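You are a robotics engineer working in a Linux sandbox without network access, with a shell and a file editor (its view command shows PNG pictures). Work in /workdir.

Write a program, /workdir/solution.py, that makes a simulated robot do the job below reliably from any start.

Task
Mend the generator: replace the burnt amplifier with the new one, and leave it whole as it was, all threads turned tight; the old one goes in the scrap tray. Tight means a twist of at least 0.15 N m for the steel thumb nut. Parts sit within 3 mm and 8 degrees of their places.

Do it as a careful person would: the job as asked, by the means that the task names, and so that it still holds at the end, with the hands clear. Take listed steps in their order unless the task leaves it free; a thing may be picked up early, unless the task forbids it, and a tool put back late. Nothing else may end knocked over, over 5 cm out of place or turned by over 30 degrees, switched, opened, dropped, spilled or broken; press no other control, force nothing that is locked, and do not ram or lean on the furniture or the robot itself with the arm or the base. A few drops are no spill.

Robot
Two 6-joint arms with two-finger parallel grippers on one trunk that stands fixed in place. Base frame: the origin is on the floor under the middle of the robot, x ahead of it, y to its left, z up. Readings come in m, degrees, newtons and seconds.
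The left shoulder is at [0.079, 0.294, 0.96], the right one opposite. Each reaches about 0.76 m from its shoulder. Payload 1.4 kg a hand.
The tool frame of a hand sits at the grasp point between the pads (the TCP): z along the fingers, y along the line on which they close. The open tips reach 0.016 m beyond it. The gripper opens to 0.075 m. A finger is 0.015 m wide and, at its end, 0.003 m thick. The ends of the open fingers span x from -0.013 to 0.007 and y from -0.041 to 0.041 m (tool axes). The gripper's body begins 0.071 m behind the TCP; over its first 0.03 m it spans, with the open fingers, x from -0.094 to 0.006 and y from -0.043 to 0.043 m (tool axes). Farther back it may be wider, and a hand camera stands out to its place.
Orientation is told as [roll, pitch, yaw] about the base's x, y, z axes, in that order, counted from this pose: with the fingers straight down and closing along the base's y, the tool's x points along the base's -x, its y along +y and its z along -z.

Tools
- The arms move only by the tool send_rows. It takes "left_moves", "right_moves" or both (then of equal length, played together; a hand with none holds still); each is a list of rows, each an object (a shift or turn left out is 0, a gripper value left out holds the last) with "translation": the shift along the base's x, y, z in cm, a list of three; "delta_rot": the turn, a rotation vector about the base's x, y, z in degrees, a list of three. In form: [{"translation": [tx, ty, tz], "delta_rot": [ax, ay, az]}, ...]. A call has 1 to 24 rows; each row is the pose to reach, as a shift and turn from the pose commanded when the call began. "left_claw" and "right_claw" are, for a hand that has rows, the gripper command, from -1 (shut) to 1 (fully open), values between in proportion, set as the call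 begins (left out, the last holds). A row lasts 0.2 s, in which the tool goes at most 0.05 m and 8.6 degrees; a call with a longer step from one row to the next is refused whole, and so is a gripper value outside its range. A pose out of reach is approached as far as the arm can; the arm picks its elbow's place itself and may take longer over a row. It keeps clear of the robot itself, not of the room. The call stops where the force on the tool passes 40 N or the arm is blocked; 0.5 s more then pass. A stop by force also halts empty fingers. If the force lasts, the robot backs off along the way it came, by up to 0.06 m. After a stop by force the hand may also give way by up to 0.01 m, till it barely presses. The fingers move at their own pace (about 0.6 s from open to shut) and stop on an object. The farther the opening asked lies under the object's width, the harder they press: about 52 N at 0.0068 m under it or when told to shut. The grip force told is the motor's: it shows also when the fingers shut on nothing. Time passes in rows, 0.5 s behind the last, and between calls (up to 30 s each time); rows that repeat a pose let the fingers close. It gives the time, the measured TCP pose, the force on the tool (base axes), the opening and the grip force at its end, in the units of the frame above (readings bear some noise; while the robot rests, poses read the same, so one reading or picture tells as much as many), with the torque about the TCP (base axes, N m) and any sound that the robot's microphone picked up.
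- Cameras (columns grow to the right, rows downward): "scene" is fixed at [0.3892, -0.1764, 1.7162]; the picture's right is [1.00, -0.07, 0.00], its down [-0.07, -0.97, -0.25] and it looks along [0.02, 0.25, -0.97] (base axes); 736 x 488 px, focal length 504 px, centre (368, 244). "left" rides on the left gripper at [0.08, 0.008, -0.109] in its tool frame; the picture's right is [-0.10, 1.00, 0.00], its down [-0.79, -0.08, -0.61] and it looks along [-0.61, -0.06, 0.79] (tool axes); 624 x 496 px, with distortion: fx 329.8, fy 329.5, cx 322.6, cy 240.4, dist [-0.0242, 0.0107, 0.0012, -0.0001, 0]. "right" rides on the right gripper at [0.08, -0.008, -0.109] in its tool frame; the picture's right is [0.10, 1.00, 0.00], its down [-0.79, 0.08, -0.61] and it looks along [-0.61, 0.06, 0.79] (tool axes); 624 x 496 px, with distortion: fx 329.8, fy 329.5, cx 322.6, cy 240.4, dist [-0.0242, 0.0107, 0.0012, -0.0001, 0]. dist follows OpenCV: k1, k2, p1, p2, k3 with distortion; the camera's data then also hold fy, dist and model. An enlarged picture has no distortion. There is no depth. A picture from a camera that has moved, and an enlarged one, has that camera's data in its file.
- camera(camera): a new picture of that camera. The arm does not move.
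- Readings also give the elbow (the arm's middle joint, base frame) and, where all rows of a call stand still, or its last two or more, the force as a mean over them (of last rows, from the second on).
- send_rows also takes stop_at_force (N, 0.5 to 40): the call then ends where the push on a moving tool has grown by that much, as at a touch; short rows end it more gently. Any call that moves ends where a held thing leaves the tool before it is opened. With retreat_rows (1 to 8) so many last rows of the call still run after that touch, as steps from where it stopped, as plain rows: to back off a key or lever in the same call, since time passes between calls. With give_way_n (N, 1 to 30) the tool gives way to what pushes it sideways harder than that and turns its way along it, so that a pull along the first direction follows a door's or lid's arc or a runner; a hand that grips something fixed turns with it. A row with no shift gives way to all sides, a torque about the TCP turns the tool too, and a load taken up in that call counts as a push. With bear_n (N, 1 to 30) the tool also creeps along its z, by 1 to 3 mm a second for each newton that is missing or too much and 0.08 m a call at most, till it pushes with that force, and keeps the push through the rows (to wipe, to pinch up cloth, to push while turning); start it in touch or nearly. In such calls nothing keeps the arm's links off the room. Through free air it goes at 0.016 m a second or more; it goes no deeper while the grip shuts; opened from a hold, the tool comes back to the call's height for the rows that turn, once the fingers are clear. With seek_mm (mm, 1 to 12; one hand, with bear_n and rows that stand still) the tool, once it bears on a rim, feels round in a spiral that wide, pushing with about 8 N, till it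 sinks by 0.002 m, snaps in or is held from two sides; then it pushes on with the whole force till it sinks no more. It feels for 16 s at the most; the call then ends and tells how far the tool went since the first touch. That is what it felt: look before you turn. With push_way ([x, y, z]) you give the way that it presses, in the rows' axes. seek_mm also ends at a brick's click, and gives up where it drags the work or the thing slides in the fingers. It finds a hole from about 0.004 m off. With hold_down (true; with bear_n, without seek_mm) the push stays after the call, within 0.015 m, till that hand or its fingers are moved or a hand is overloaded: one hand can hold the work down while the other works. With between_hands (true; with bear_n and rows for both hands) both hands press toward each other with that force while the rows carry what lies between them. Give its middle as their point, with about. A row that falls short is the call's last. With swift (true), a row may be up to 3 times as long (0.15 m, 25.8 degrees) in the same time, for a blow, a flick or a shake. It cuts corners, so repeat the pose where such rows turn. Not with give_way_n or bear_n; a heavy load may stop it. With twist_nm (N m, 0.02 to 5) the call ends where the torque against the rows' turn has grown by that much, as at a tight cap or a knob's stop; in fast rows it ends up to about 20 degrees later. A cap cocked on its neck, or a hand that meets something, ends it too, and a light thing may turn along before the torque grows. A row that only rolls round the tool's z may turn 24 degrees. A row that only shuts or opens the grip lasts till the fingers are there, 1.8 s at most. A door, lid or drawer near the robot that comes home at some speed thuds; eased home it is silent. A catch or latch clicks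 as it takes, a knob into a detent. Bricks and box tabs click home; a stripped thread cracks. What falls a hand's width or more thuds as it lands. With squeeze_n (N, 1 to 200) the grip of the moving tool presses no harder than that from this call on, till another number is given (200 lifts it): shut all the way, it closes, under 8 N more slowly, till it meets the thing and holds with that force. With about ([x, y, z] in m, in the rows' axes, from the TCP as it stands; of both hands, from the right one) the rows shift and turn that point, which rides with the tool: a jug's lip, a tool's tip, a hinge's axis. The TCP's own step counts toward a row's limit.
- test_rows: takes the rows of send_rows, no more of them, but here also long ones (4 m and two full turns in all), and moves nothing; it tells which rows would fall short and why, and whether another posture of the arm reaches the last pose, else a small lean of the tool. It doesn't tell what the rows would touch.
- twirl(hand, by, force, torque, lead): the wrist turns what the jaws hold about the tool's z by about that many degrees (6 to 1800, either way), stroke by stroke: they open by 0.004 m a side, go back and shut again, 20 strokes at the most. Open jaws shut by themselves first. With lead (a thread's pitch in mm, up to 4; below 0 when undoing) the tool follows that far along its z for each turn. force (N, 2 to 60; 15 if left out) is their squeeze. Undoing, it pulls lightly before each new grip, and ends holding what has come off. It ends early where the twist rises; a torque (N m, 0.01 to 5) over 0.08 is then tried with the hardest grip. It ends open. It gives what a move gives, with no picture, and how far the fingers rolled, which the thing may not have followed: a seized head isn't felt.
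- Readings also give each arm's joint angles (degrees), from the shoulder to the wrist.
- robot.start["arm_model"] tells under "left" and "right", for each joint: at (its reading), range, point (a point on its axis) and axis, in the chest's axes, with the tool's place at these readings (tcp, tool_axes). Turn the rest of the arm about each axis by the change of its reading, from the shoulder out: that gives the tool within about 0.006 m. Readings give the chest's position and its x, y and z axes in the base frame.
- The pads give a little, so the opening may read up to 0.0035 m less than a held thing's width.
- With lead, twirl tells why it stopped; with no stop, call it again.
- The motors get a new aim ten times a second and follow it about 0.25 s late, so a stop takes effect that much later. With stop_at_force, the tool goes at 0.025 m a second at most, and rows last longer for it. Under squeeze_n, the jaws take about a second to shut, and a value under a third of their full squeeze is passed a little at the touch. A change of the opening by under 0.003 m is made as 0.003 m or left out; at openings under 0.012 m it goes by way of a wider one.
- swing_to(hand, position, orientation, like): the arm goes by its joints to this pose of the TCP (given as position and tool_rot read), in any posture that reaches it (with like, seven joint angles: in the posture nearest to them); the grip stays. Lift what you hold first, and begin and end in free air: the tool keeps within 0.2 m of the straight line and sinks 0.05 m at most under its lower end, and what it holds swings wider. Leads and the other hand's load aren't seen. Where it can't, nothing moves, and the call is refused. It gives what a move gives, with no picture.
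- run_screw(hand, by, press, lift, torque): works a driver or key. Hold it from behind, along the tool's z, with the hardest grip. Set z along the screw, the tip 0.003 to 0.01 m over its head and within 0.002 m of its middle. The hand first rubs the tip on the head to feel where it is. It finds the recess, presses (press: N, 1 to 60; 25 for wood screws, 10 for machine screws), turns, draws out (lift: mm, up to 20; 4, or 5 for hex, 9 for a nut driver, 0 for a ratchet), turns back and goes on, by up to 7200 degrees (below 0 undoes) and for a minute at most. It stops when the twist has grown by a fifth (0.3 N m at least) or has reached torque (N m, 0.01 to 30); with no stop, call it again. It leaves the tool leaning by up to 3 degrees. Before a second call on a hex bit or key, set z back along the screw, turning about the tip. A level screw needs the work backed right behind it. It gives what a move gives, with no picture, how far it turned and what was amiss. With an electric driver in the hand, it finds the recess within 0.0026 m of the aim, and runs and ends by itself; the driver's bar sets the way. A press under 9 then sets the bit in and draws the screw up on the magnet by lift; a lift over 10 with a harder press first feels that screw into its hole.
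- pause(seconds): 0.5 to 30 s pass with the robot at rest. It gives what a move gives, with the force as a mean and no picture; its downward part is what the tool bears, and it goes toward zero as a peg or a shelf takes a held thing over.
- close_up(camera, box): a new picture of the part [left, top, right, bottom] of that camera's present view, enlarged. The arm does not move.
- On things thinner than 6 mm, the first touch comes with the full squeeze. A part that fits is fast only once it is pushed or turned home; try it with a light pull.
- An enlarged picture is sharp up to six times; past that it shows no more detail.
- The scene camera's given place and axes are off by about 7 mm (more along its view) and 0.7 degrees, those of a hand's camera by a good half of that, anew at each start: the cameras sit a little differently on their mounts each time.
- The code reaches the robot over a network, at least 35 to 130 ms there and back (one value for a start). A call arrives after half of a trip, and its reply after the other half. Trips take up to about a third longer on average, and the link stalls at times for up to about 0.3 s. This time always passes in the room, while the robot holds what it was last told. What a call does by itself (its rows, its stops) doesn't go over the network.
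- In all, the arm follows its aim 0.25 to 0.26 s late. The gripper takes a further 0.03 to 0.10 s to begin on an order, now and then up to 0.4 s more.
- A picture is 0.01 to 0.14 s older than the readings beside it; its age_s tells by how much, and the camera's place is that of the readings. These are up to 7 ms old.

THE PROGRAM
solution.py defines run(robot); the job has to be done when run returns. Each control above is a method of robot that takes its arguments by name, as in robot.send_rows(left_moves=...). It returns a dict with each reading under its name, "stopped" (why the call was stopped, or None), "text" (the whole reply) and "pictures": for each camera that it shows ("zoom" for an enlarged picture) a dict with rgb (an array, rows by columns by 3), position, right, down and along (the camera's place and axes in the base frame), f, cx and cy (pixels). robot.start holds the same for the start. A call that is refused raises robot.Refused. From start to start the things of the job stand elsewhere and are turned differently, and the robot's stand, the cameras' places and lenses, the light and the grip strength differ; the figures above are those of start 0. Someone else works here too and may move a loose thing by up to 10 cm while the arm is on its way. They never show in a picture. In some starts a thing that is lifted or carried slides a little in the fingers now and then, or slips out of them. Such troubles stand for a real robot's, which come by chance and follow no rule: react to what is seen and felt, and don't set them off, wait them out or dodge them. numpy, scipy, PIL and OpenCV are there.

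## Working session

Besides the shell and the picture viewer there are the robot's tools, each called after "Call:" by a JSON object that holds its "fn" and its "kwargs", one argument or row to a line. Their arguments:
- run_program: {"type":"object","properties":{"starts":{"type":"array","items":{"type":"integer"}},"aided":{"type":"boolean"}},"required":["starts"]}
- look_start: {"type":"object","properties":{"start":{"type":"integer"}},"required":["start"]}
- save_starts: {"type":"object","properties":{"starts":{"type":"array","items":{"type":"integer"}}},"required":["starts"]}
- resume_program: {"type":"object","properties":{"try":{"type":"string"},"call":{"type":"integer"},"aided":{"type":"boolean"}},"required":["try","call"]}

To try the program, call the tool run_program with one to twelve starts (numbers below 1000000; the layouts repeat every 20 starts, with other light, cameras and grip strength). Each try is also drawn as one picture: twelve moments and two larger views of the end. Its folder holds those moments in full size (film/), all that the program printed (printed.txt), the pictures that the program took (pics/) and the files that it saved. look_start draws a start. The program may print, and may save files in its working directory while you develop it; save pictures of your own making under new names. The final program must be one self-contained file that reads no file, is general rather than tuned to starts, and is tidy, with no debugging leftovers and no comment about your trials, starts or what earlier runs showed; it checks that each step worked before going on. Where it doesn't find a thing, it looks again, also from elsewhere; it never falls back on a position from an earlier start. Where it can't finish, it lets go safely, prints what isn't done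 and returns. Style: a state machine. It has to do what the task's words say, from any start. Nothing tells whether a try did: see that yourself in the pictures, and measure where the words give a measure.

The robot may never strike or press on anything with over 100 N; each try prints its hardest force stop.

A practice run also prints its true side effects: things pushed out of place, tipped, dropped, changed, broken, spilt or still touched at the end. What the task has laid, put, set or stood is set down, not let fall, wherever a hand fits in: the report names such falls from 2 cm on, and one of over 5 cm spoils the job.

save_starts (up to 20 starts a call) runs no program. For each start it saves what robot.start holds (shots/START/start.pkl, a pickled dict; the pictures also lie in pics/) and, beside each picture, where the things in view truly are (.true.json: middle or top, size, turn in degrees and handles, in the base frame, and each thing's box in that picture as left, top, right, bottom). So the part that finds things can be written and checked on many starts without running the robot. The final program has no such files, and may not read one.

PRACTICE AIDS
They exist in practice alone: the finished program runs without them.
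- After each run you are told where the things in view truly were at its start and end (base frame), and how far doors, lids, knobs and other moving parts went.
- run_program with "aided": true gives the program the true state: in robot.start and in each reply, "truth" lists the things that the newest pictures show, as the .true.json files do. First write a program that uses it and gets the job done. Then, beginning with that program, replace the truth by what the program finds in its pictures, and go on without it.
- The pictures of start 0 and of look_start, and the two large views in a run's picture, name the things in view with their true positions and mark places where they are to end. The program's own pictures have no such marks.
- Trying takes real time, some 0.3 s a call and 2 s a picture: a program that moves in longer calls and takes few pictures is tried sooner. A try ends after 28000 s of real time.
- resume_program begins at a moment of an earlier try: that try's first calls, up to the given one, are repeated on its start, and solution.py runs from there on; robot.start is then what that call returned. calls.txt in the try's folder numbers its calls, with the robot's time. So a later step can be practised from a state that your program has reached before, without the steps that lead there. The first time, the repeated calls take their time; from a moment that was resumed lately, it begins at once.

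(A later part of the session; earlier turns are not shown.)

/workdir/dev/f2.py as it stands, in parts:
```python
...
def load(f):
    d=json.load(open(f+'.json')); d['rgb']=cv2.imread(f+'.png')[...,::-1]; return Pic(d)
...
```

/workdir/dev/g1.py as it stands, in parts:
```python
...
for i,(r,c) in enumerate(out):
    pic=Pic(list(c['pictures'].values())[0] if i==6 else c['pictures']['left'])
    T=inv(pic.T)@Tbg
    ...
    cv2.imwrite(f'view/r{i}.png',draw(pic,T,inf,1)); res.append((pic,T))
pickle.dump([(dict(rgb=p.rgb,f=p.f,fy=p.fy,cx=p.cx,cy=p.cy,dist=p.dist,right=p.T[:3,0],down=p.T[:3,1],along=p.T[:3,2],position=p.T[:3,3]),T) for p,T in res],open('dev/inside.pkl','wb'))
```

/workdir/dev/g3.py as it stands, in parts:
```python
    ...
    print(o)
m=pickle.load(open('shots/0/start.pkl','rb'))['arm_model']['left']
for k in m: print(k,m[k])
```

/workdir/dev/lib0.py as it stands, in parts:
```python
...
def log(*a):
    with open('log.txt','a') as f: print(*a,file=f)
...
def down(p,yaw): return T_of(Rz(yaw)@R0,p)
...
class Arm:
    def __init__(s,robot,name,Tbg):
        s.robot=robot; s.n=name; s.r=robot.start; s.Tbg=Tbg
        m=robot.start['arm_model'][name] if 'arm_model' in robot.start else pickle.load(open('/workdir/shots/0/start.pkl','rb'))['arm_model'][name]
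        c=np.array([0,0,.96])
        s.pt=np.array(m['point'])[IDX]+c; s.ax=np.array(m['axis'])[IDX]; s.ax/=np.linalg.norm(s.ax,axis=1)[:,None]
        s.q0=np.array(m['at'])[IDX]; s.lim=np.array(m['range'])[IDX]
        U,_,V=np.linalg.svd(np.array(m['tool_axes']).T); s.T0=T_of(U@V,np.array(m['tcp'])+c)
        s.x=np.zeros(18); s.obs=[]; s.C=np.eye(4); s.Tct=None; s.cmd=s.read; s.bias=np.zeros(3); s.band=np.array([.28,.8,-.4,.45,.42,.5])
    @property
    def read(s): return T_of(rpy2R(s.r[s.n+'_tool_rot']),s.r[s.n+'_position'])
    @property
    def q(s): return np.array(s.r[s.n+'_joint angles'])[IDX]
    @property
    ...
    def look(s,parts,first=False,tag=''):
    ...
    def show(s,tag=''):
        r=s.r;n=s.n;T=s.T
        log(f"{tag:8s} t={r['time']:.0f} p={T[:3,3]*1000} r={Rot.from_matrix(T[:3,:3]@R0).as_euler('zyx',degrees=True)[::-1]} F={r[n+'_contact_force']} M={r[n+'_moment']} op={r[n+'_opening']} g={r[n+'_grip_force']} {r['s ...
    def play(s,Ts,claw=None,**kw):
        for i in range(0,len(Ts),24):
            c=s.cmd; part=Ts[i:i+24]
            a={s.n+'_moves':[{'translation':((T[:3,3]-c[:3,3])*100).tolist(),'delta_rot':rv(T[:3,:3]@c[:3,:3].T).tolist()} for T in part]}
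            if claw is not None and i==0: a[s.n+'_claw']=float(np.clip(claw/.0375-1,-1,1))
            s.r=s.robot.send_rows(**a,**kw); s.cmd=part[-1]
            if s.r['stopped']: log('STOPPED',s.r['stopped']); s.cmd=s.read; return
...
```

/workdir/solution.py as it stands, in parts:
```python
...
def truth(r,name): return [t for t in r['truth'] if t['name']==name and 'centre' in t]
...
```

```bash
mkdir -p /workdir/src && cd /workdir && cat > src/a_geometry.py <<'EOF'
"""Mends the tone generator: opens it, swaps the burnt amplifier for the new one and closes it.

Lengths are in mm, angles in degrees, poses are 4 x 4 matrices. The world frame has the axes of
the robot's base and z = 0 on the work mat. The origin of a thing is the middle of its underside.
"""
from dataclasses import dataclass
from typing import Callable

import cv2
import numpy as np
from scipy.spatial.transform import Rotation

MAT_LEVEL = 746.0           # nominal height of the bench; the hand cameras measure the true one
TRAVEL_HEIGHT = 105.0       # of the grasp point: hand and load pass over everything on the mat
TIP = 16.0                  # the fingertips reach this far beyond the grasp point
UP = np.array([0.0, 0.0, 1.0])
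FINGERS_DOWN = np.diag([-1.0, 1.0, -1.0])


class Trouble(Exception):
    """A step did not work out and may be tried again."""


# ---------------------------------------------------------------------------------- geometry

def turn(vector):
    """Rotation matrices of rotation vectors."""
    vector = np.asarray(vector, float)
    axes = Rotation.from_rotvec(vector.reshape(-1, 3), degrees=True).as_matrix()
    return axes.reshape(vector.shape[:-1] + (3, 3))


def turn_of(axes):
    """Rotation vectors of rotation matrices."""
    vector = Rotation.from_matrix(axes.reshape(-1, 3, 3)).as_rotvec(degrees=True)
    return vector.reshape(axes.shape[:-1])


def frame(place=(0, 0, 0), axes=np.eye(3)):
    place, axes = np.asarray(place, float), np.asarray(axes, float)
    pose = np.zeros(np.broadcast_shapes(place.shape[:-1], axes.shape[:-2]) + (4, 4))
    pose[..., :3, :3], pose[..., :3, 3], pose[..., 3, 3] = axes, place, 1
    return pose


def square_axes(columns):
    u, _, v = np.linalg.svd(np.column_stack(columns))
    return u @ v


def level(place, yaw=0.0):
    return frame(place, turn(np.multiply.outer(yaw, UP)))


def hand_down(place, yaw=0.0):
    return level(place, yaw) @ frame(axes=FINGERS_DOWN)


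def raised(pose, by):
    return frame(np.multiply.outer(by, UP)) @ pose


def yaw_of(pose):
    """Turn about the vertical, for a level thing as for a hand that points down."""
    return np.degrees(np.arctan2(-pose[..., 0, 1], pose[..., 1, 1]))


def nudge(change):
    """The pose made of three shifts and a rotation vector."""
    return frame(change[..., :3], turn(change[..., 3:]))


def gap(to, start):
    """Shift and rotation vector, in world axes, from one pose to another."""
    axes = to[..., :3, :3] @ np.swapaxes(start[..., :3, :3], -1, -2)
    return np.concatenate([to[..., :3, 3] - start[..., :3, 3], turn_of(axes)], -1)


def moved(pose, change):
    return frame(pose[..., :3, 3] + change[..., :3], turn(change[..., 3:]) @ pose[..., :3, :3])


def carry(pose, points):
    """Points given in the frame of a pose, in the frame that the pose is given in."""
    return np.asarray(points, float) @ np.swapaxes(pose[..., :3, :3], -1, -2) + pose[..., None, :3, 3]


def box_corners(size):
    return np.array([[x / 2, y / 2, z] for z in (0, 1)
                     for x, y in ((-1, -1), (1, -1), (1, 1), (-1, 1))]) * size


invert = np.linalg.inv
length = np.linalg.norm


EOF
cat > src/b_shapes.py <<'EOF'
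# ------------------------------------------------------------------------------------ shapes
# An edge is a row of point, outward normal, tangent and the mix of red, green and blue that
# falls when the edge is crossed outwards (zeros: any change of colour).

TEAL, YELLOW, RED, ORANGE, GREEN = (-1, .6, .4), (.5, .5, -1), (1, -1, 0), (1, 0, -1), (-.6, 1, -.4)
LIGHT, DARK, ANY = (1 / 3,) * 3, (-1 / 3,) * 3, (0, 0, 0)

KNOB_SEATS = [(-30, -28, 40), (30, -28, 40)]
NUT_SEATS = [(-58, 28, 39), (58, 28, 39)]
COVER_SEAT = (0, 0, 36)
AMPLIFIER_SEAT = (0, 16, 12.5)
BOSS = (0, 13)              # the speaker on the cover, by which the cover is held


def edge_rows(points, normals, tangents, colour):
    return np.hstack(np.broadcast_arrays(points, normals, tangents, np.array(colour, float)))


def line(start, end, normal, colour, count):
    run = np.subtract(end, start, dtype=float)
    points = start + np.outer((np.arange(count) + .5) / count, run)
    return edge_rows(points, np.array(normal, float), run / length(run), colour)


def ring(centre, radius, colour, count):
    angle = np.arange(count) * 2 * np.pi / count
    normals = np.column_stack([np.cos(angle), np.sin(angle), 0 * angle])
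    return edge_rows(centre + radius * normals, normals, np.cross(UP, normals), colour)


def rectangle(sides, top, colour, spacing, corner=0.0, eye=None, foot=None):
    """Four edges. With an eye, the outline of a box: the walls that face it end at the foot."""
    rows = []
    for normal in np.array([[1, 0, 0], [0, 1, 0], [-1, 0, 0], [0, -1, 0]]):
        out = abs(normal[:2]) @ sides / 2
        half = sum(sides) / 2 - out - corner
        middle = normal * out + UP * (foot if eye is not None and eye @ normal > out else top)
        along = np.cross(UP, normal) * half
        rows.append(line(middle - along, middle + along, normal, colour, int(2 * half / spacing) + 1))
    return np.vstack(rows)


def facing(rows, eye):
    return rows[((eye - rows[:, :3]) * rows[:, 3:6]).sum(1) > 0]


def placed(outline, place, eye):
    rows = outline(eye - place)
    rows[:, :3] += place
    return rows


def knob_outline(eye):
    return ring((0, 0, 16.3), 8.1, YELLOW, 24)


def nut_outline(eye):
    return np.vstack([ring((0, 0, 14), 12.3, ANY, 32), ring((0, 0, 14), 2.55, DARK, 12)])


def cover_outline(eye):
    return rectangle((150, 104), 3, TEAL, 4, corner=4, eye=eye, foot=1.2)


def case_outline(eye):
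    return np.vstack([rectangle((150, 104), 36, LIGHT, 5, corner=6),
                      rectangle((144, 98), 36, DARK, 5, corner=3)])


def amplifier_outline(eye, board=RED):
    rows = [line((x + .8 * s, -11, 21), (x + .8 * s, 11, 21), (s, 0, 0), LIGHT, 4)
            for x in np.linspace(-11.2, 11.2, 7) for s in (-1, 1)]
    rim = rectangle((40, 26), 8, board, 2, corner=2, eye=eye, foot=6.4)
    sight = eye - rim[:, :3]
    through_sink = [abs(rim[:, :2] + sight[:, :2] * h / sight[:, 2:]).max(1) < 12.5 for h in (4, 8, 13)]
    return np.vstack(rows + [rim[~np.any(through_sink, 0)]])


def tray_outline(eye):
    return rectangle((96, 86), 24, ORANGE, 4, corner=8, eye=eye, foot=0)


def finger_outline(opening):
    rows = []
    for s in (-1, 1):
        tip, heel, blade, outer_tip, knuckle, root = np.array([
            [5.57, 0, 16], [-5.45, 0, 16], [-24.38, 0, -7.4], [6.23, 2.54, 16], [7.2, 6.86, -12.5],
            [7.2, 24.04, -53.4]]) * (1, s, 1) + (0, s * opening / 2, 0)
        for a, b, normal, count, margin in (
                (tip, heel, (0, -s, 0), 10, .1), (heel, blade, (0, -s, 0), 16, .06),
                (outer_tip, knuckle, (0, s, 0), 20, .08), (knuckle, root, (0, s, 0), 16, .13),
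                (tip, outer_tip, UP, 4, .25)):
            rows.append(line(a + margin * (b - a), b - margin * (b - a), normal, DARK, count))
    return np.vstack(rows)


def hand_solids(opening):
    """Corners of convex pieces that hold the two fingers and the gripper's body (tool frame)."""
    blade = np.array([[6, 0, 16], [6, 3, 16], [-6, 0, 16], [-6, 3, 16], [7, 7, -12], [7, 0, -12],
                      [-25, 0, -7], [-25, 6, -7]])
    root = np.array([[7, 7, -12], [7, 0, -12], [-25, 0, -7], [-25, 6, -7], [7, 25, -53], [7, 0, -70],
                     [7, 25, -70], [-50, 0, -43], [-50, 20, -43]])
    body = np.array([[x, y, z] for x in (-94, 8) for y in (-58, 58) for z in (-60, -95)])
    return [(piece + (0, opening / 2, 0)) * (1, s, 1) for piece in (blade, root) for s in (-1, 1)] + [body]


@dataclass
class Kind:
    """How one kind of thing looks and is held."""
    size: tuple
    outline: Callable       # eye -> edges, for the exact pose
    patches: np.ndarray     # edges whose two sides are compared in the coarse search
    span: float             # the distance of these two sides from the edge
    period: float           # the turn after which it looks the same
    hold: tuple = (0, 0, 0)     # where the grasp point goes
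    width: float = 0.0          # between the fingers


AMPLIFIER_ENDS = [line((20 * s, -10, 8), (20 * s, 10, 8), (s, 0, 0), RED, 4) for s in (-1, 1)]
AMPLIFIER_ENDS += [line((14 * s, 13 * t, 8), (19 * s, 13 * t, 8), (0, t, 0), RED, 2)
                   for s in (-1, 1) for t in (-1, 1)]
AMPLIFIER_ENDS += [line((12.5 * s, 6 * t, 8), (12.5 * s, 12 * t, 8), (-s, 0, 0), RED, 1)
                   for s in (-1, 1) for t in (-1, 1)]

KNOB = Kind((22, 22, 16.3), knob_outline, ring((0, 0, 16.3), 8.1, YELLOW, 12), 3, 0, (0, 0, 19), 20.5)
NUT = Kind((25, 25, 14), nut_outline, ring((0, 0, 14), 12.3, ANY, 16), 2, 0, (0, 0, 19), 23.8)
COVER = Kind((150, 104, 17), cover_outline,
             np.vstack([rectangle((150, 104), 3, TEAL, 14, corner=8),
                        ring((*BOSS, 17), 21, np.negative(TEAL), 16)]), 7, 360, (*BOSS, 22), 46.8)
CASE = Kind((150, 104, 57), case_outline, rectangle((126, 80), 24, GREEN, 14), 22, 180)
NEW_AMPLIFIER = Kind((40, 26, 21), amplifier_outline, np.vstack(AMPLIFIER_ENDS), 3, 180, (0, 0, 25), 23)
BURNT_AMPLIFIER = Kind((40, 26, 21), lambda eye: amplifier_outline(eye, DARK),
                       rectangle((42, 28), 10, DARK, 6), 5, 180, (0, 0, 25), 23)
TRAY = Kind((96, 86, 24), tray_outline, rectangle((96, 86), 12, ORANGE, 12, corner=8), 10, 180)


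EOF
cat > src/c_vision.py <<'EOF'
# ------------------------------------------------------------------------------------ vision

class Picture:
    """A picture, the pose of its camera and the pixels that the hand hides."""

    def __init__(self, data):
        self.image = cv2.GaussianBlur(np.asarray(data["rgb"], np.float32), (0, 0), 0.7)
        self.size = np.array(self.image.shape[1::-1])
        self.focal = np.array([data["f"], data.get("fy", data["f"])])
        self.centre = np.array([data["cx"], data["cy"]]) - 0.5
        self.distortion = data.get("dist", np.zeros(5))
        self.pose = frame(1000 * np.array(data["position"]) - MAT_LEVEL * UP,
                          square_axes([data["right"], data["down"], data["along"]]))
        self.hidden = np.zeros(self.image.shape[:2], np.uint8)

    def pixels(self, points):
        """Where points of the world lie in the picture."""
        local = (points - self.pose[:3, 3]) @ self.pose[:3, :3]
        x, y = np.moveaxis(local[..., :2] / np.maximum(local[..., 2:], 1), -1, 0)
        k1, k2, p1, p2, k3 = self.distortion
        r2 = np.minimum(x * x + y * y, 2.5)
        scale = 1 + r2 * (k1 + r2 * (k2 + r2 * k3))
        bent = np.stack([x * scale + 2 * p1 * x * y + p2 * (r2 + 2 * x * x),
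                         y * scale + p1 * (r2 + 2 * y * y) + 2 * p2 * x * y], -1)
        return np.clip(bent * self.focal + self.centre, -2e4, 2e4)

    def box_round(self, points, margin):
        """The part of the picture, in its own proportions, that holds the points."""
        pixels = self.pixels(points)
        low, high = pixels.min(0) - margin, pixels.max(0) + margin
        half = self.size / 2 * np.clip(((high - low) / self.size).max(), 1 / 6, 1)
        middle = np.clip((low + high) / 2, half, self.size - half)
        return [int(round(v)) for v in (*(middle - half), *(middle + half))]

    def hide(self, solid):
        hull = cv2.convexHull(np.round(self.pixels(solid)).astype(np.int32))
        cv2.fillConvexPoly(self.hidden, hull, 1)
        cv2.polylines(self.hidden, [hull], True, 1, 5)

    def shows(self, pixels):
        inside = ((pixels > 3) & (pixels < self.size - 4)).all(-1)
        column, row = np.moveaxis(np.clip(np.round(pixels).astype(int), 0, self.size - 1), -1, 0)
        return inside & (self.hidden[row, column] == 0)

    def colours(self, pixels):
        x, y = np.moveaxis(pixels.astype(np.float32), -1, 0)
        return cv2.remap(self.image, x, y, cv2.INTER_LINEAR, borderMode=cv2.BORDER_REPLICATE)

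    def from_above(self, centre, height, cells, step):
        """Logarithms of the colours on a level grid, indexed by y and x; NaN where unseen."""
        offsets = np.arange(-cells, cells + 1) * step
        x, y = np.meshgrid(centre[0] + offsets, centre[1] + offsets)
        pixels = self.pixels(np.stack([x, y, np.full(x.shape, float(height))], -1))
        return np.where(self.shows(pixels)[..., None], np.log(self.colours(pixels) + 6), np.nan)


def search(picture, patches, span, centre, radius, yaws, allowed=None):
    """The level pose round the centre at which the colours best follow the patches, and its score."""
    step = span / 2
    cells = int(radius / step)
    border = int((length(patches[:, :2], axis=1).max() + span) / step) + 2
    planes = {z: picture.from_above(centre, centre[2] + z, cells + border, step) for z in set(patches[:, 2])}
    layers = {key: planes[key[0]] @ np.float32(key[1:] if any(key[1:]) else LIGHT)
              for key in {(row[2], *row[9:]) for row in patches}}
    offsets = np.arange(-cells, cells + 1) * step
    places = np.stack([*np.meshgrid(offsets, offsets), np.zeros((len(offsets),) * 2)], -1) + centre
    barred = 0 if allowed is None else 2.0 * ~allowed(places)
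    best = (-np.inf, None)
    for yaw in yaws:
        sides = [np.round((patches[:, :3] + s * span * patches[:, 3:6]) @ turn(yaw * UP).T / step)
                 .astype(int)[:, :2] + border for s in (-1, 1)]
        total = np.zeros(places.shape[:2], np.float32)
        for row, *pair in zip(patches, *sides):
            inner, outer = (layers[(row[2], *row[9:])][y:y + len(offsets), x:x + len(offsets)] for x, y in pair)
            contrast = inner - outer if row[9:].any() else abs(inner - outer)
            total += np.nan_to_num(np.tanh(2.5 * contrast), copy=False)
        total = total / len(patches) - barred
        cell = np.unravel_index(total.argmax(), total.shape)
        if total[cell] > best[0]:
            best = (total[cell], level(places[cell], yaw))
    return best


def trace_edges(picture, pose, edges, reach):
    """For each edge of a shape: the best match across it, that direction, and whether one was found."""
    pixels, ahead, outside = (picture.pixels(carry(pose, edges[:, :3] + 0.1 * way))
                              for way in (0, edges[:, 6:9], edges[:, 3:6]))
    along = (ahead - pixels) / (length(ahead - pixels, axis=1, keepdims=True) + 1e-9)
    across = along[:, ::-1] * (1, -1)
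    across *= np.sign((across * (outside - pixels)).sum(1, keepdims=True))
    offsets = np.arange(-reach - 2, reach + 2.01, 0.5)
    samples = pixels[:, None] + offsets[:, None] * across[:, None]
    profile = sum(picture.colours(samples + side * along[:, None]) for side in (-1.5, 0, 1.5)) / 3
    fall, offsets = profile[:, :-4] - profile[:, 4:], offsets[2:-2]
    strength = np.where(edges[:, 9:].any(1)[:, None], (fall * edges[:, None, 9:]).sum(2),
                        length(fall, axis=2) / 1.7)
    peak = (strength >= np.roll(strength, 1, 1)) & (strength > np.roll(strength, -1, 1))
    merit = (peak * strength * np.exp(-0.5 * (offsets / reach) ** 2))[:, 2:-2]
    best, each = merit.argmax(1) + 2, np.arange(len(edges))
    before, top, after = (strength[each, best + k] for k in (-2, 0, 2))
    offset = offsets[best] + np.clip(0.5 * (before - after) / np.minimum(before - 2 * top + after, -1e-6), -1, 1)
    matches = pixels + offset[:, None] * across
    return matches, across, (merit.max(1) > 4) & picture.shows(matches)


@dataclass
class Fit:
    pose: np.ndarray
    matched: float          # share of the edges in view that lie on an edge of the picture
    seen: float             # share of the edges that are in view

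    @property
    def good(self):
        return self.matched > 0.55 and self.seen > 0.25


def fit(picture, outline, guess, reach, doubt):
    """Fits a shape to the picture's edges.

    reach: how far (mm) its edges may lie from the guess. doubt: how far each of the three shifts
    and three turns, in the shape's own axes, is expected to be off.
    """
    scale = picture.focal[0] / length(picture.pose[:3, 3] - guess[:3, 3])
    grain = max(1.0, 0.25 * scale)
    prior = np.diag(1 / np.square(np.array(doubt, float)))
    change, pose = np.zeros(6), guess
    trials = np.vstack([np.zeros(6), 1e-3 * np.eye(6)])
    for span in np.geomspace(max(reach * scale, 2 * grain), 2 * grain, 6):
        edges = outline(carry(invert(pose), picture.pose[None, :3, 3])[0])
        matches, across, found = trace_edges(picture, pose, edges, span)
        for sharpness in (2, 3, 4, 5):
            pixels = picture.pixels(carry(guess @ nudge(change + trials), edges[:, :3]))
            misses = ((pixels - matches) * across).sum(2)
            slopes = (misses[1:] - misses[0]) / 1e-3
            weights = found / (1 + (misses[0] / max(0.6 * grain, span / sharpness)) ** 2) ** 2 / grain ** 2
            change = change - np.linalg.solve((slopes * weights) @ slopes.T + prior,
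                                              slopes @ (weights * misses[0]) + prior @ change)
        pose = guess @ nudge(change)
    in_view = picture.shows(pixels[0])
    return Fit(pose, (found & in_view & (abs(misses[0]) < grain)).sum() / max(in_view.sum(), 1), in_view.mean())


EOF
cat > src/d_arm.py <<'EOF'
# --------------------------------------------------------------------------------------- arm

class Arm:
    """One soft arm, with a model of where its hand truly is that its camera keeps up to date."""

    JOINTS = [0, 1, 3, 4, 5, 6]
    FRICTION = np.array([.28, .8, -.4, .45, .42, .5])       # the lag at which each joint sticks
    # Offsets of the joints, of the arm's foot and of the tool: first doubt, and drift per look.
    DOUBT = np.array([1, 1, 1, 3, 2, 2, 12, 12, 12, .6, .6, 1.5, 2, 1, 3, .3, .3, .3])
    DRIFT = np.array([.03] * 6 + [.3, .3, .1, .01, .01, .03] + [0] * 6)

    def __init__(self, robot, side):
        self.robot, self.side = robot, side
        start, model = robot.start, robot.start["arm_model"][side]
        chest = frame(1000 * np.array(start["chest position"]) - MAT_LEVEL * UP, square_axes(start["chest axes"]))
        self.pivots = carry(chest, 1000 * np.array(model["point"])[self.JOINTS])
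        axes = np.array(model["axis"])[self.JOINTS] @ chest[:3, :3].T
        self.axes = axes / length(axes, axis=1, keepdims=True)
        self.zero = np.array(model["at"])[self.JOINTS]
        self.tool = chest @ frame(1000 * np.array(model["tcp"]), square_axes(model["tool_axes"]))
        self.limits = np.array(model["range"])[self.JOINTS].T
        self.foot = self.pivots[0, :2]
        self.take_reading(start)
        self.command = self.read                    # as the robot counts it
        self.sag = np.zeros(3)                      # of the reading from the command
        self.nominal_mount = invert(self.read) @ Picture(start["pictures"][side]).pose
        self.mount_error = None
        self.offsets = np.zeros(18)
        self.covariance = np.diag(self.DOUBT ** 2)
        self.remainder = np.eye(4)                  # what the offsets left of the last look
        self.held = None

    def take_reading(self, reply):
        value = lambda name: np.array(reply[f"{self.side}_{name}"], float)
        axes = Rotation.from_euler("xyz", value("tool_rot"), degrees=True).as_matrix() @ FINGERS_DOWN
        self.read = frame(1000 * value("position") - MAT_LEVEL * UP, axes)
        self.joints = value("joint angles")[self.JOINTS]
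        self.opening = 1000 * float(value("opening"))
        self.force, self.torque = value("contact_force"), value("moment")

    # ---- kinematics, for any number of postures at once

    def chain(self, joints):
        """The tool's pose, and its change (shift, turn) for a degree of each joint."""
        link, pivots, axes = np.eye(4), [], []
        for k, (pivot, axis) in enumerate(zip(self.pivots, self.axes)):
            spin = turn((joints[..., k, None] - self.zero[k]) * axis)
            link = link @ frame(pivot - spin @ pivot, spin)
            pivots.append(link[..., :3, :3] @ pivot + link[..., :3, 3])
            axes.append(link[..., :3, :3] @ axis)
        tool, pivots, axes = link @ self.tool, np.stack(pivots, -2), np.stack(axes, -2)
        return tool, np.concatenate([np.radians(np.cross(axes, tool[..., None, :3, 3] - pivots)), axes], -1)

    def posture(self, poses):
        """Joint angles for poses, and how far each is from the end of the arm's range."""
        out = poses[..., :2, 3] - self.foot
        bearing = np.degrees(np.arctan2(out[..., 1], out[..., 0]))
        roll = (yaw_of(poses) - bearing + 180) % 360 - 180
        joints = np.stack(np.broadcast_arrays(-bearing, 45.0, 85.0, 45.0, 90.0, roll), -1)
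        weight = np.array([1, 1, 1, 3, 3, 3])
        for _ in range(14):
            tool, slopes = self.chain(joints)
            slopes, miss = slopes * weight, gap(poses, tool) * weight
            step = np.linalg.solve(slopes @ np.swapaxes(slopes, -1, -2) + 0.01 * np.eye(6),
                                   slopes @ miss[..., None])[..., 0]
            joints = joints + step * 25 / np.maximum(abs(step).max(-1, keepdims=True), 25)
            joints[..., 2] = np.maximum(joints[..., 2], 10)
        room = np.minimum(joints - self.limits[0], self.limits[1] - joints) - (0, 0, 22, 0, 0, 0)
        return joints, np.where(length(miss, axis=-1) < 1, room.min(-1), -90)

    def truly(self, read, joints, offsets):
        slopes = self.chain(joints + offsets[..., :6] / 2)[1]
        bent = moved(read, (offsets[..., None, :6] @ slopes)[..., 0, :])
        return nudge(offsets[..., 6:12]) @ bent @ nudge(offsets[..., 12:])

    @property
    def pose(self):
        """Where the hand truly is."""
        return self.remainder @ self.truly(self.read, self.joints, self.offsets)

    def reading_at(self, poses):
        """What the arm reads when the hand truly is at the poses."""
        read = poses
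        for _ in range(3):
            joints = self.posture(read)[0]
            read = read @ invert(self.remainder @ self.truly(read, joints, self.offsets)) @ poses
        return read

    def room(self, poses):
        return self.posture(self.reading_at(poses))[1]

    def learn(self, seen):
        """Takes in a pose of the hand that its camera measured (an iterated Kalman step)."""
        covariance, before = self.covariance + np.diag(self.DRIFT ** 2), self.offsets
        noise = np.diag(np.square([.8, .8, .8, .25, .25, .25]))
        trials = np.vstack([np.zeros(18), 1e-3 * np.eye(18)])
        for _ in range(3):
            misses = gap(self.truly(self.read, self.joints, self.offsets + trials), seen)
            slopes = (misses[1:] - misses[0]).T / 1e-3
            gain = covariance @ slopes.T @ invert(slopes @ covariance @ slopes.T + noise)
            self.offsets = before + gain @ (slopes @ (self.offsets - before) - misses[0])
        self.covariance = covariance - gain @ slopes @ covariance
        self.remainder = seen @ invert(self.truly(self.read, self.joints, self.offsets))

    # ---- camera

    def picture(self, around=None):
        """A picture from the hand's camera; with points of the world, an enlarged one of these."""
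        if around is None:
            picture = Picture(self.robot.camera(camera=self.side)["pictures"][self.side])
            self.read = picture.pose @ invert(self.nominal_mount)
            self.whole_view = picture
        else:
            self.whole_view.pose = self.pose @ self.mount_error @ self.nominal_mount
            box = self.whole_view.box_round(around, 12)
            picture = Picture(self.robot.close_up(camera=self.side, box=box)["pictures"]["zoom"])
        picture.pose = invert(self.read) @ picture.pose
        if self.mount_error is None:
            fingers = fit(picture, lambda eye: finger_outline(self.opening), np.eye(4), 9, [10] * 3 + [.25] * 3)
            if not fingers.good:
                raise Trouble(f"the {self.side} camera does not show the fingers clearly")
            self.mount_error = invert(fingers.pose)
        picture.pose = self.pose @ self.mount_error @ picture.pose
        for solid in hand_solids(self.opening):
            picture.hide(carry(self.pose, solid))
        return picture

    # ---- motion

    def send(self, commands, opening=None, **options):
        for first in range(0, len(commands), 24):
            part = np.array(commands[first:first + 24])
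            rows = [{"translation": list(row[:3] / 10), "delta_rot": list(row[3:])}
                    for row in gap(part, self.command)]
            call = {f"{self.side}_moves": rows, **options}
            if opening is not None and first == 0:
                call[f"{self.side}_claw"] = float(np.clip(opening / 37.5 - 1, -1, 1))
            reply = self.robot.send_rows(**call)
            self.take_reading(reply)
            self.command = part[-1]
            if reply["stopped"]:
                self.command = self.read
                raise Trouble(f"the {self.side} arm stopped: {reply['stopped']}")

    def aim(self, poses):
        return frame(self.sag) @ self.reading_at(poses)

    def straight(self, start, end, step, angle=8.0):
        change = gap(end, start)
        count = int(max(length(change[:3]) / step, length(change[3:]) / angle)) + 1
        return list(moved(start, np.outer(np.arange(1, count + 1) / count, change)))

    def shaken(self, commands, amounts):
        """Commands with a to and fro in each joint that frees it from its friction."""
        swing = self.FRICTION @ self.chain(self.posture(commands[-1])[0])[1]
        return list(moved(np.array(commands), np.outer(amounts, swing)))

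    def ending(self, command, calm):
        amounts = (0, 2.2, -2, 1.8, -1.6, 1.4, -1.2, 1, -.7, 0) if calm else (0,)
        return self.shaken([command] * len(amounts), amounts)

    def go(self, pose, step=35.0, calm=False, opening=None):
        """Straight to a pose."""
        rows = self.straight(self.command, self.aim(pose), step)
        self.send(rows + self.ending(rows[-1], calm), opening)

    def travel(self, pose, calm=False, opening=None):
        """Up to a safe height, across by the joints, and straight down to a pose."""
        rows, goal = [self.command], self.aim(pose)
        if self.pose[2, 3] < TRAVEL_HEIGHT - 5:
            rows += self.straight(self.command, raised(self.command, TRAVEL_HEIGHT - self.pose[2, 3]), 25)
        ends = np.array([rows[-1], self.aim(raised(pose, max(TRAVEL_HEIGHT - pose[2, 3], 0)))])
        joints = self.posture(ends)[0]
        path = self.chain(np.linspace(*joints, 201))[0]
        path = moved(path, np.linspace(*gap(ends, path[[0, -1]]), 201))
        steps = gap(path[1:], path[:-1])
        effort = np.cumsum(np.maximum(length(steps[:, :3], axis=1) / 36, length(steps[:, 3:], axis=1) / 7.6))
        rows += list(path[1:][np.searchsorted(effort, np.linspace(0, effort[-1], int(effort[-1]) + 2)[1:])])
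        rows += [rows[-1]] + self.straight(rows[-1], goal, 25)
        self.send(rows[1:] + self.ending(goal, calm), opening)

    def ease(self, pose, step=2.0, free=True):
        """Slowly and exactly to a pose close by. In free air the miss corrects later aims."""
        read = self.reading_at(pose)
        rows = self.straight(self.command, frame(self.sag) @ read, step, 3)
        amounts = [1.6 * (-1) ** k for k in range(len(rows))][::-1] + [-1.6, 1.3, -.9, 0]
        self.send(self.shaken(rows + rows[-1:] * 4, amounts))
        if free:
            self.sag += np.clip(read[:3, 3] - self.read[:3, 3], -8, 8) * (.5, .5, .4)
        return pose[:3, 3] - self.pose[:3, 3]

    def settle(self, pose, within=1.0, tries=3):
        for _ in range(tries):
            if length(self.ease(pose, 3) * (1, 1, .6)) < within:
                break

    def grip(self, opening):
        self.send([self.command], opening)

    def roll(self, pose, by, step, rise=0.0, wait=0, calm=False, opening=None):
        """Turns the hand about the vertical through its grasp point, from the given pose."""
        shares = np.linspace(0, 1, int(np.ceil(abs(by) / step)) + 1)[1:]
        poses = moved(pose, np.outer(shares, (0, 0, rise, 0, 0, by)))
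        rows = list(self.aim(poses))
        amounts = (0, 1.8, -1.6, 1.3, -.9, 0) if calm else (0,)
        rows = [self.command] * wait + rows + self.shaken(rows[-1:] * len(amounts), amounts)
        self.send(rows, opening, swift=True)
        return poses[-1]


EOF
python3 - <<'EOF'
import pickle,numpy as np
s=pickle.load(open('/workdir/shots/0/start.pkl','rb')); print(list(s.keys())); print(s['chest position'],s['chest axes'])
for k in range(20):
    s=pickle.load(open(f'/workdir/shots/{k}/start.pkl','rb')); print(k,s['left_position'],s['left_tool_rot'],s['right_position'],s['right_tool_rot'],np.round(s['pictures']['scene']['position'],2),s['chest position'])
print(s['arm_model']['right']['axis'][0],s['arm_model']['right']['axis'][-1],s['arm_model']['right']['range'])
import json;print(json.load(open('/workdir/runs/012_start15/pics/371_zoom.json')));print(json.load(open('/workdir/runs/012_start15/pics/367_left.json')))
EOF
```

```text
['stopped', 'text', 'time', 'left_position', 'left_tool_rot', 'left_contact_force', 'left_moment', 'left_opening', 'left_grip_force', 'left_joint angles', 'left_elbow', 'right_position', 'right_tool_rot', 'right_contact_force', 'right_moment', 'right_opening', 'right_grip_force', 'right_joint angles', 'right_elbow', 'chest position', 'chest axes', 'pictures', 'arm_model']
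[-0.0, 0.0, 0.9599] [[1.0, 0.0, 0.0], [0.0, 1.0, 0.0], [0.0, 0.0, 1.0]]
0 [0.3398, 0.1994, 0.9674] [0.8, 0.7, -0.1] [0.2595, -0.0853, 1.0078] [0.3, -0.1, 0.2] [ 0.39 -0.18  1.72] [-0.0, 0.0, 0.9599]
1 [0.3246, 0.2941, 0.9962] [-0.5, 0.8, 0.0] [0.275, -0.0066, 0.9683] [0.3, -0.7, 0.2] [ 0.55 -0.32  1.56] [-0.0001, 0.0002, 0.96]
2 [0.36, 0.2742, 0.9669] [0.1, 0.0, 0.0] [0.2686, -0.055, 0.9683] [0.0, -0.5, 0.2] [ 0.51 -0.47  1.49] [0.0, -0.0001, 0.9601]
3 [0.3261, 0.2881, 0.967] [0.3, -0.6, 0.0] [0.2696, -0.0334, 0.968] [0.3, 0.3, 0.4] [0.4  0.02 1.69] [0.0001, 0.0001, 0.9601]
4 [0.3442, 0.323, 0.9678] [0.2, 0.0, -0.8] [0.2735, -0.019, 0.9678] [-0.1, -0.5, 0.2] [ 0.36 -0.11  1.67] [0.0, -0.0003, 0.9599]
5 [0.3438, 0.1912, 0.9683] [-0.6, 0.0, -0.2] [0.3086, -0.1269, 0.9681] [0.7, -0.3, 0.3] [-0.22  0.11  1.37] [0.0003, 0.0001, 0.9598]
6 [0.2556, 0.0923, 1.014] [-0.7, 0.1, -0.2] [0.3087, -0.1246, 1.0076] [0.5, 0.1, 0.3] [-0.25  0.09  1.35] [-0.0001, 0.0001, 0.9602]
7 [0.3201, 0.3782, 0.9674] [-0.5, -0.3, -0.7] [0.2732, 0.0148, 0.9683] [-0.1, -0.5, 0.4] [ 0.33 -0.02  1.72] [0.0001, 0.0002, 0.96]
8 [0.2759, 0.2833, 0.9951] [0.5, 0.2, 0.0] [0.2709, -0.019, 0.9683] [0.6, 0.3, 0.3] [ 0.29 -0.16  2.04] [-0.0, 0.0001, 0.9601]
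9 [0.3347, 0.211, 0.968] [-0.1, -0.3, 0.0] [0.321, -0.0878, 0.9683] [0.6, 0.1, 0.2] [ 0.07 -0.08  1.71] [0.0, 0.0001, 0.96]
10 [0.3496, 0.1847, 0.9685] [-0.8, -0.4, -0.1] [0.3023, -0.1395, 0.995] [0.6, -0.1, 0.2] [ 0.42 -0.22  1.68] [-0.0001, -0.0002, 0.9599]
11 [0.3171, 0.286, 0.9663] [0.0, 0.1, -0.6] [0.2656, -0.0601, 1.0104] [-0.7, 0.2, 0.3] [ 0.38 -0.07  1.7 ] [-0.0, 0.0, 0.9599]
12 [0.2981, 0.1529, 0.968] [0.2, -0.4, -0.2] [0.2659, -0.0656, 0.9674] [-0.1, -0.3, 0.2] [ 0.44 -0.25  1.71] [0.0001, 0.0, 0.96]
13 [0.274, 0.1937, 1.0212] [0.2, -0.4, -0.1] [0.268, -0.0235, 0.9681] [-0.5, 1.0, 0.5] [ 0.35 -0.01  1.7 ] [0.0001, -0.0, 0.96]
14 [0.3284, 0.3389, 0.968] [0.3, 1.2, -0.8] [0.2729, -0.0254, 0.9674] [-0.2, -0.4, 0.1] [-0.35  0.28  1.31] [0.0, 0.0, 0.9599]
15 [0.3119, 0.2444, 0.9883] [0.5, -0.3, 0.0] [0.3232, -0.089, 0.9676] [-0.2, -0.6, 0.3] [ 0.25 -0.15  1.65] [0.0002, 0.0001, 0.96]
16 [0.3382, 0.2065, 0.9678] [0.4, -0.3, -0.1] [0.3124, -0.1285, 0.9725] [0.6, -1.4, 0.3] [ 0.48 -0.23  1.66] [-0.0001, 0.0, 0.9599]
17 [0.3206, 0.2795, 0.9675] [-0.5, -0.1, -0.2] [0.2746, -0.0005, 0.9675] [0.0, -0.5, 0.3] [-0.28  0.14  1.59] [-0.0001, 0.0001, 0.96]
18 [0.2789, 0.1845, 1.0039] [-0.2, -0.3, 0.0] [0.2713, -0.0436, 0.9678] [0.3, -0.7, 0.2] [0.25 0.03 1.7 ] [0.0001, 0.0001, 0.9599]
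19 [0.3278, 0.2162, 0.968] [-0.5, 0.4, -0.2] [0.2696, -0.035, 0.9688] [1.1, 0.2, 0.2] [ 0.39 -0.3   1.68] [0.0003, 0.0001, 0.9599]
[0.0, 0.0, 1.0] [-0.0031, 0.0198, -0.9998] [[-148.0, 173.0], [-88.0, 118.0], [0.0, 0.0], [2.0, 175.0], [-88.0, 88.0], [2.0, 178.0], [-118.0, 118.0]]
{'position': [0.2491, -0.1498, 1.6542], 'right': [0.7214, -0.6925, 0.0], 'down': [-0.66, -0.6875, -0.3029], 'along': [0.2097, 0.2185, -0.953], 'f': 3192.6, 'cx': 546.6, 'cy': 251.5, 'age_s': 0.038}
{'position': [0.4731, 0.1404, 0.9583], 'right': [0.6439, -0.7651, -0.003], 'down': [-0.5951, -0.5032, 0.6267], 'along': [-0.481, -0.4017, -0.7792], 'f': 329.8, 'cx': 322.6, 'cy': 240.4, 'fy': 329.5, 'dist': [-0.0242, 0.0107, 0.0012, -0.0001, 0], 'model': 'radial', 'age_s': 0.034}
```

```bash
cd /workdir && python3 - <<'EOF'
import re
p='src/d_arm.py'; s=open(p).read()
s=s.replace("joints = np.stack(np.broadcast_arrays(-bearing, 45.0, 85.0, 45.0, 90.0, roll), -1)",
"joints = np.stack(np.broadcast_arrays(bearing * self.axes[0, 2], 45.0, 85.0, 45.0, 90.0,\n                                              roll * np.sign(self.axes[5, 2])), -1)")
s=s.replace("        self.held = None\n","        self.looks = 0\n        self.held = None\n")
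s=s.replace("        self.remainder = seen @ invert(self.truly(self.read, self.joints, self.offsets))\n","        self.remainder = seen @ invert(self.truly(self.read, self.joints, self.offsets))\n        self.looks += 1\n")
open(p,'w').write(s)
EOF
cat > src/e_bench.py <<'EOF'
# ------------------------------------------------------------------------------------- bench

@dataclass(eq=False)
class Thing:
    name: str
    kind: Kind
    seat: tuple = None          # its place in the generator
    fitted: bool = False
    pose: np.ndarray = None     # in the world, while it lies loose
    grip: np.ndarray = None     # in the tool frame, while it is held


class Bench:
    """What is known of the things on the bench, and the looking that keeps it true."""

    CELL, CELLS = 4.0, 120      # of the map round the generator

    def __init__(self, robot, arms):
        self.robot, self.arms = robot, arms
        self.case = Thing("generator", CASE)
        self.cover = Thing("cover", COVER, COVER_SEAT, True)
        self.knobs = [Thing(f"{name} knob", KNOB, seat, True) for name, seat in zip(("pitch", "volume"), KNOB_SEATS)]
        self.nuts = [Thing(f"{name} nut", NUT, seat, True) for name, seat in zip(("left", "right"), NUT_SEATS)]
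        self.burnt = Thing("burnt amplifier", BURNT_AMPLIFIER, AMPLIFIER_SEAT, True)
        self.new = Thing("new amplifier", NEW_AMPLIFIER, AMPLIFIER_SEAT)
        self.tray = Thing("scrap tray", TRAY)
        self.things = [self.case, self.cover, *self.knobs, *self.nuts, self.burnt, self.new, self.tray]
        self.origin = None
        self.bare = np.zeros((2 * self.CELLS + 1,) * 2, bool)

    def seat_of(self, thing):
        return self.case.pose @ frame(thing.seat)

    # ---- the generator, which also tells each arm where its hand is

    def generator_outline(self, eye):
        if not self.cover.fitted:
            return case_outline(eye)
        return np.vstack([placed(thing.kind.outline, thing.seat, eye)
                          for thing in (self.cover, *self.knobs, *self.nuts) if thing.fitted])

    def search_generator(self, picture, centre, radius, yaws):
        kind = COVER if self.cover.fitted else CASE
        patches = kind.patches.copy()
        if self.cover.fitted:
            patches[:, :3] += COVER_SEAT
        return search(picture, patches, kind.span, centre, radius, yaws)

    def view(self, arm, around=None):
        picture = arm.picture(around)
        if arm.held is not None:
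            picture.hide(carry(arm.pose @ arm.held.grip, box_corners(arm.held.kind.size)))
        return picture

    def sight(self, arm):
        """Looks at the generator from the hand, and corrects the hand's pose by it."""
        picture = self.view(arm)
        found = fit(picture, self.generator_outline, self.case.pose, 5, [3, 3, 3, 1, 1, 1])
        if arm.looks < 2 or not found.good:
            yaws = yaw_of(self.case.pose) + np.arange(-30, 31, 5)
            _, guess = self.search_generator(picture, self.case.pose[:3, 3], 140, yaws)
            found = fit(picture, self.generator_outline, guess, 10, [15, 15, 20, 5, 5, 5])
            if not found.good:
                raise Trouble("the generator is not where it was")
            if arm.looks >= 3:
                self.case.pose = level(found.pose[:3, 3] * (1, 1, 0), yaw_of(found.pose))
        correction = self.case.pose @ invert(found.pose)
        arm.learn(correction @ arm.pose)
        picture.pose = correction @ picture.pose
        return picture

    def vantage(self, arm, point, height, swing):
        """A pose of the hand from which its camera looks outwards at a point."""
        out = point[:2] - arm.foot
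        place = arm.foot + out / length(out) * np.clip(length(out) - 10, 200, 400)
        return hand_down((*place, height), np.degrees(np.arctan2(out[1], out[0])) + swing)

    def acquaint(self, arm):
        """Three views of the generator, which pin down the arm's offsets."""
        for height, swing in ((160, 0), (135, 45), (135, -45))[arm.looks:]:
            arm.travel(self.vantage(arm, self.case.pose[:3, 3], height, swing), opening=70)
            picture = self.sight(arm)
            self.chart(picture)


EOF
cat > dev/hook.py <<'EOF'


# ===================== development harness (not part of the solution) =====================
import pickle, os, sys, time
np.set_printoptions(precision=2,suppress=True,linewidth=220)
def log(*a):
    with open('log.txt','a') as f: print(*a,file=f)
class Proxy:
    def __init__(s,robot,n=0):
        s._r=robot; s.start=robot.start; s.Refused=robot.Refused; s.n=n; s.t=0; s.truth={}; s.last=None
    def __getattr__(s,k):
        if k.startswith('_'): raise AttributeError(k)
        f=getattr(s._r,k)
        def g(**kw):
            r=f(**kw); s.n+=1; s.t=r.get('time',s.t); s.last=r
            if r.get('truth'):
                s.truth={}
                for t in r['truth']:
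                    if 'centre' in t: s.truth.setdefault(t['name'],[]).append(t)
            if k=='send_rows':
                x=[l for l in r['text'].split('\n') if not l.startswith(('left','right','time','chest','stops so far')) and l.strip()]
                if x: log('   !!',s.n,' | '.join(x)[:200])
            return r
        return g
    def __reduce__(s): return (int,())
REC=[]
_send=Arm.send
def send(self,commands,opening=None,**o):
    try: _send(self,commands,opening,**o)
    finally: REC.append((self.robot.n,self.side,np.array(commands[-1]),self.read,self.joints,self.force,self.torque,self.opening,self.pose))
Arm.send=send
_learn=Arm.learn
def learn(self,seen):
    g=gap(seen,self.pose); _learn(self,seen)
    if VERBOSE or self.looks>3 and (length(g[:3])>3 or length(g[3:])>1): log(f'  look {self.side[0]} #{self.robot.n} surprise',g)
Arm.learn=learn
VERBOSE=True
def show(arm,tag,ref=None):
    T=arm.pose if ref is None else invert(ref)@arm.pose
    log(f"{tag:8s} #{arm.robot.n} t={arm.robot.t:.0f} p={T[:3,3]} r={Rotation.from_matrix(T[:3,:3]@FINGERS_DOWN).as_euler('zyx',degrees=True)[::-1]} F={arm.force} M={arm.torque} op={arm.opening:.1f}")
def tru(robot,name,ref=np.eye(4)):
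    return [(np.round(carry(invert(ref),[np.array(t['centre'])*1000-MAT_LEVEL*UP])[0]).astype(int).tolist(),round(t['yaw']-float(yaw_of(ref))),t['tilt']) for t in robot.truth.get(name,[])]
def keep(name,obj): pickle.dump(obj,open(name,'wb'))
EOF
cat > dev/x1.py <<'EOF'
def run(robot):
    if 'arm_model' not in robot.start:
        s0=pickle.load(open('/workdir/shots/15/start.pkl','rb')); now=dict(robot.start); robot.start=s0
    robot=Proxy(robot); L=Arm(robot,'left'); L.take_reading(now); L.command=L.read
    B=Bench(robot,[L]); B.chart=lambda p:None; B.case.pose=G=level((407,88.5,0),-45)
    for t in [B.cover,*B.knobs,*B.nuts]: t.fitted=False
    P=[]
    try:
        L.mount_error=np.eye(4)
        L.picture(); P.append(('cover',L.picture(carry(L.pose,box_corners((70,70,25)))),L.pose)); L.mount_error=None
        T=G@hand_down((-210,30,40),yaw_of(L.pose)+45); L.travel(T)
        for z in (24,20,16,12): L.ease(raised(T,z-40),4,False); show(L,'lay',G)
        L.grip(70); B.acquaint(L)
        K=G@hand_down((0,16,12.5+25),0)
        L.travel(raised(K,30),True,42); B.sight(L); L.settle(raised(K,18)); B.sight(L); L.settle(K); B.sight(L); show(L,'at',G)
        L.grip(0); show(L,'grip',G)
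        P.append(('burnt seated',L.picture(),L.pose)); P.append(('burnt seated z',L.picture(carry(G@frame(AMPLIFIER_SEAT),box_corners((40,26,21)))),L.pose))
        for h in range(6,80,6):
            L.go(raised(K,h),3); show(L,f'pull{h}',G)
            if L.pose[2,3]>K[2,3]+10: break
        L.go(raised(K,55),calm=True); L.picture(); log(tru(robot,'burnt amplifier',G),tru(robot,'generator case',G))
        P.append(('burnt held',L.picture(carry(L.pose,box_corners((40,40,25)))),L.pose))
        T=G@hand_down((-120,-10,25),0); L.travel(raised(T,12),True); L.ease(raised(T,-3),3,False); show(L,'laid',G); L.grip(42)
        L.go(raised(T,30)); L.picture(); P.append(('burnt mat',L.picture(carry(T,box_corners((40,40,25)))),L.pose))
        for yaw in (0,80):
            L.travel(G@hand_down((0,16,60),yaw),True); B.sight(L); P.append(('sockets',L.picture(carry(G@frame((0,16,5)),box_corners((50,40,15)))),L.pose))
        L.travel(G@hand_down((-40,-70,80),20),True); B.sight(L)
        for nm,c in (('knob',(-116,-79,0)),('knob',(-170,-79,0))):
            L.travel(G@hand_down((c[0],c[1],42),20),True); L.picture(); P.append((nm,L.picture(carry(G@frame(c),box_corners((30,30,18)))),L.pose))
    finally:
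        keep('pics.pkl',[(n,p.__dict__,T) for n,p,T in P]); keep('rec.pkl',REC); keep('arm.pkl',{k:v for k,v in L.__dict__.items() if k not in('robot','whole_view')})
EOF
cat > dev/mk.sh <<'EOF'
#!/bin/sh
cd /workdir; cat src/[a-z]_*.py > solution.py; if [ -n "$1" ]; then cat dev/hook.py "$@" >> solution.py; fi; python3 -m py_compile solution.py
EOF
chmod +x dev/mk.sh; dev/mk.sh dev/x1.py; cat > dev/t1.py <<'EOF'
import glob
for f in sorted(glob.glob('src/[a-z]_*.py')): exec(open(f).read())
exec(open('dev/hook.py').read())
class Rb: start=pickle.load(open('shots/15/start.pkl','rb'))
for side in ('left','right'):
    A=Arm(Rb,side); t=time.time(); print(A.posture(A.read),A.joints,time.time()-t)
    P=hand_down(np.array([[400,100,20],[450,0,100],[200,440,210],[200,-440,210]]),np.array([-30,20,45,-45.]));t=time.time();print(A.posture(P),time.time()-t); t=time.time(); print(A.room(P),time.time()-t)
D=pickle.load(open('dev/inside.pkl','rb'))
B=Bench(None,[]);B.cover.fitted=False
for d,T in D:
    p=Picture(d); t=time.time(); sc,g=B.search_generator(p,np.array([407,88,0.]),140,-45+np.arange(-30,31,5)); t1=time.time()
    f=fit(p,case_outline,g,10,[15,15,20,5,5,5]); print(sc,g[:3,3],yaw_of(g),f.matched,f.seen,(invert(f.pose)@p.pose)[:3,3],t1-t,time.time()-t1)
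EOF
python3 dev/t1.py
```

```text
(array([10.97,  6.05, 96.27, 77.47, 90.54, 10.97]), array(10.53)) [10.9  6.2 96.2 77.5 90.6 11. ] 0.0036623477935791016
(array([[ 30.44,  49.21,  84.56,  46.23,  89.99,   0.44],
       [ 33.47,  69.09,  27.33,  83.57,  89.99,  53.47],
       [-45.02,  -6.34, 116.03,  70.3 ,  89.99,  -0.02],
       [ 77.76,  62.75,  35.  ,  74.22,  89.8 ,  33.42]]), array([ 41.77,   3.33,  17.7 , -90.  ])) 0.0037016868591308594
[ 41.77   3.33  17.7  -90.  ] 0.014807701110839844
(array([34.75, 21.98, 80.96, 76.67, 90.5 , 34.44]), array(11.33)) [34.7 22.1 80.8 76.7 90.5 34.4] 0.0031766891479492188
(array([[ 45.  ,  84.78,  13.91,  81.26,  90.  ,  75.01],
       [ 36.14,  64.94,  36.11,  77.21,  89.97,  16.23],
       [ 77.76,  62.76,  35.  ,  74.2 ,  89.8 ,  33.42],
       [-45.04,  -6.3 , 115.98,  70.31,  89.99,  -0.04]]), array([-10.09, -90.  , -90.  ,  17.69])) 0.003688812255859375
[-10.09 -90.   -90.    17.69] 0.015297651290893555
0.61961365 [396.  66.   0.] -35.0 0.37410071942446044 0.7393617021276596 [-62.07  98.48 250.13] 0.010308504104614258 0.014896154403686523
0.71706903 [429.  88.   0.] -40.0 0.14893617021276595 1.0 [-57.55 -79.49 237.92] 0.009833335876464844 0.01483011245727539
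0.8429846 [385.  77.   0.] -35.0 0.17553191489361702 1.0 [-25.2  106.38 235.6 ] 0.009613513946533203 0.015352725982666016
0.7608419 [418.  99.   0.] -35.0 0.3617021276595745 1.0 [   0.3  -102.04  222.61] 0.00963282585144043 0.015105485916137695
0.68166304 [418.  88.   0.] -29.999999999999996 0.25824175824175827 0.9680851063829787 [-93.76  59.03 189.29] 0.009565114974975586 0.01652836799621582
0.85547316 [418.  88.   0.] -50.00000000000001 0.24468085106382978 1.0 [ 19.34  91.1  200.73] 0.009697198867797852 0.015048503875732422
0.44327712 [407.  99.   0.] -35.0 0.24468085106382978 1.0 [ 251.31 -500.84  677.03] 0.010025739669799805 0.019019126892089844
```

```bash
cd /workdir && sed -i 's/CASE = Kind((150, 104, 57), case_outline, rectangle((126, 80), 24, GREEN, 14), 22, 180)/CASE = Kind((150, 104, 57), case_outline,\n            np.vstack([rectangle(sides, 36, DARK, 12) for sides in ((144, 98), (139, 93))]), 4, 180)/; s/TEAL, YELLOW, RED, ORANGE, GREEN = (-1, .6, .4), (.5, .5, -1), (1, -1, 0), (1, 0, -1), (-.6, 1, -.4)/TEAL, YELLOW, RED, ORANGE = (-1, .6, .4), (.5, .5, -1), (1, -1, 0), (1, 0, -1)/' src/b_shapes.py && sed -i 's/np.arange(-30, 31, 5)/np.arange(-30, 31, 3)/' src/e_bench.py && sed -i 's/np.arange(-30,31,5)/np.arange(-30,31,3)/' dev/t1.py && python3 dev/t1.py | tail -7
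```

```text
0.49591628 [403.  82.   0.] -42.0 1.0 0.7446808510638298 [-64.24  13.54 281.24] 0.12981081008911133 0.016402006149291992
0.49211347 [411.  86.   0.] -42.0 0.9553072625698324 0.9521276595744681 [-59.27 -60.12 242.5 ] 0.11457085609436035 0.013909339904785156
0.5338613 [397.  88.   0.] -42.0 0.9840425531914894 1.0 [-40.32  73.63 247.77] 0.10974764823913574 0.014470338821411133
0.62294406 [411.  88.   0.] -42.0 0.824468085106383 1.0 [ -5.31 -89.76 221.52] 0.11803436279296875 0.015423774719238281
0.5249547 [409.  82.   0.] -42.0 0.8440860215053764 0.9893617021276596 [-81.55  28.81 214.78] 0.12554168701171875 0.015949249267578125
0.5715687 [407.  80.   0.] -42.0 0.9202127659574468 1.0 [ 16.73  87.83 226.47] 0.12792587280273438 0.015178203582763672
0.68587476 [401.  86.   0.] -45.00000000000001 1.0 1.0 [  50.09 -273.75  903.1 ] 0.1315619945526123 0.016603708267211914
```

```bash
cd /workdir && python3 - <<'EOF'
p='dev/x1.py'; s=open(p).read()
s=s.replace("""    if 'arm_model' not in robot.start:
        s0=pickle.load(open('/workdir/shots/15/start.pkl','rb')); now=dict(robot.start); robot.start=s0
    robot=Proxy(robot); L""","""    robot=Proxy(robot); now=robot.start; robot.start=pickle.load(open('/workdir/shots/15/start.pkl','rb'))
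    L""")
open(p,'w').write(s)
EOF
dev/mk.sh dev/x1.py
```

```text
(no output)
```

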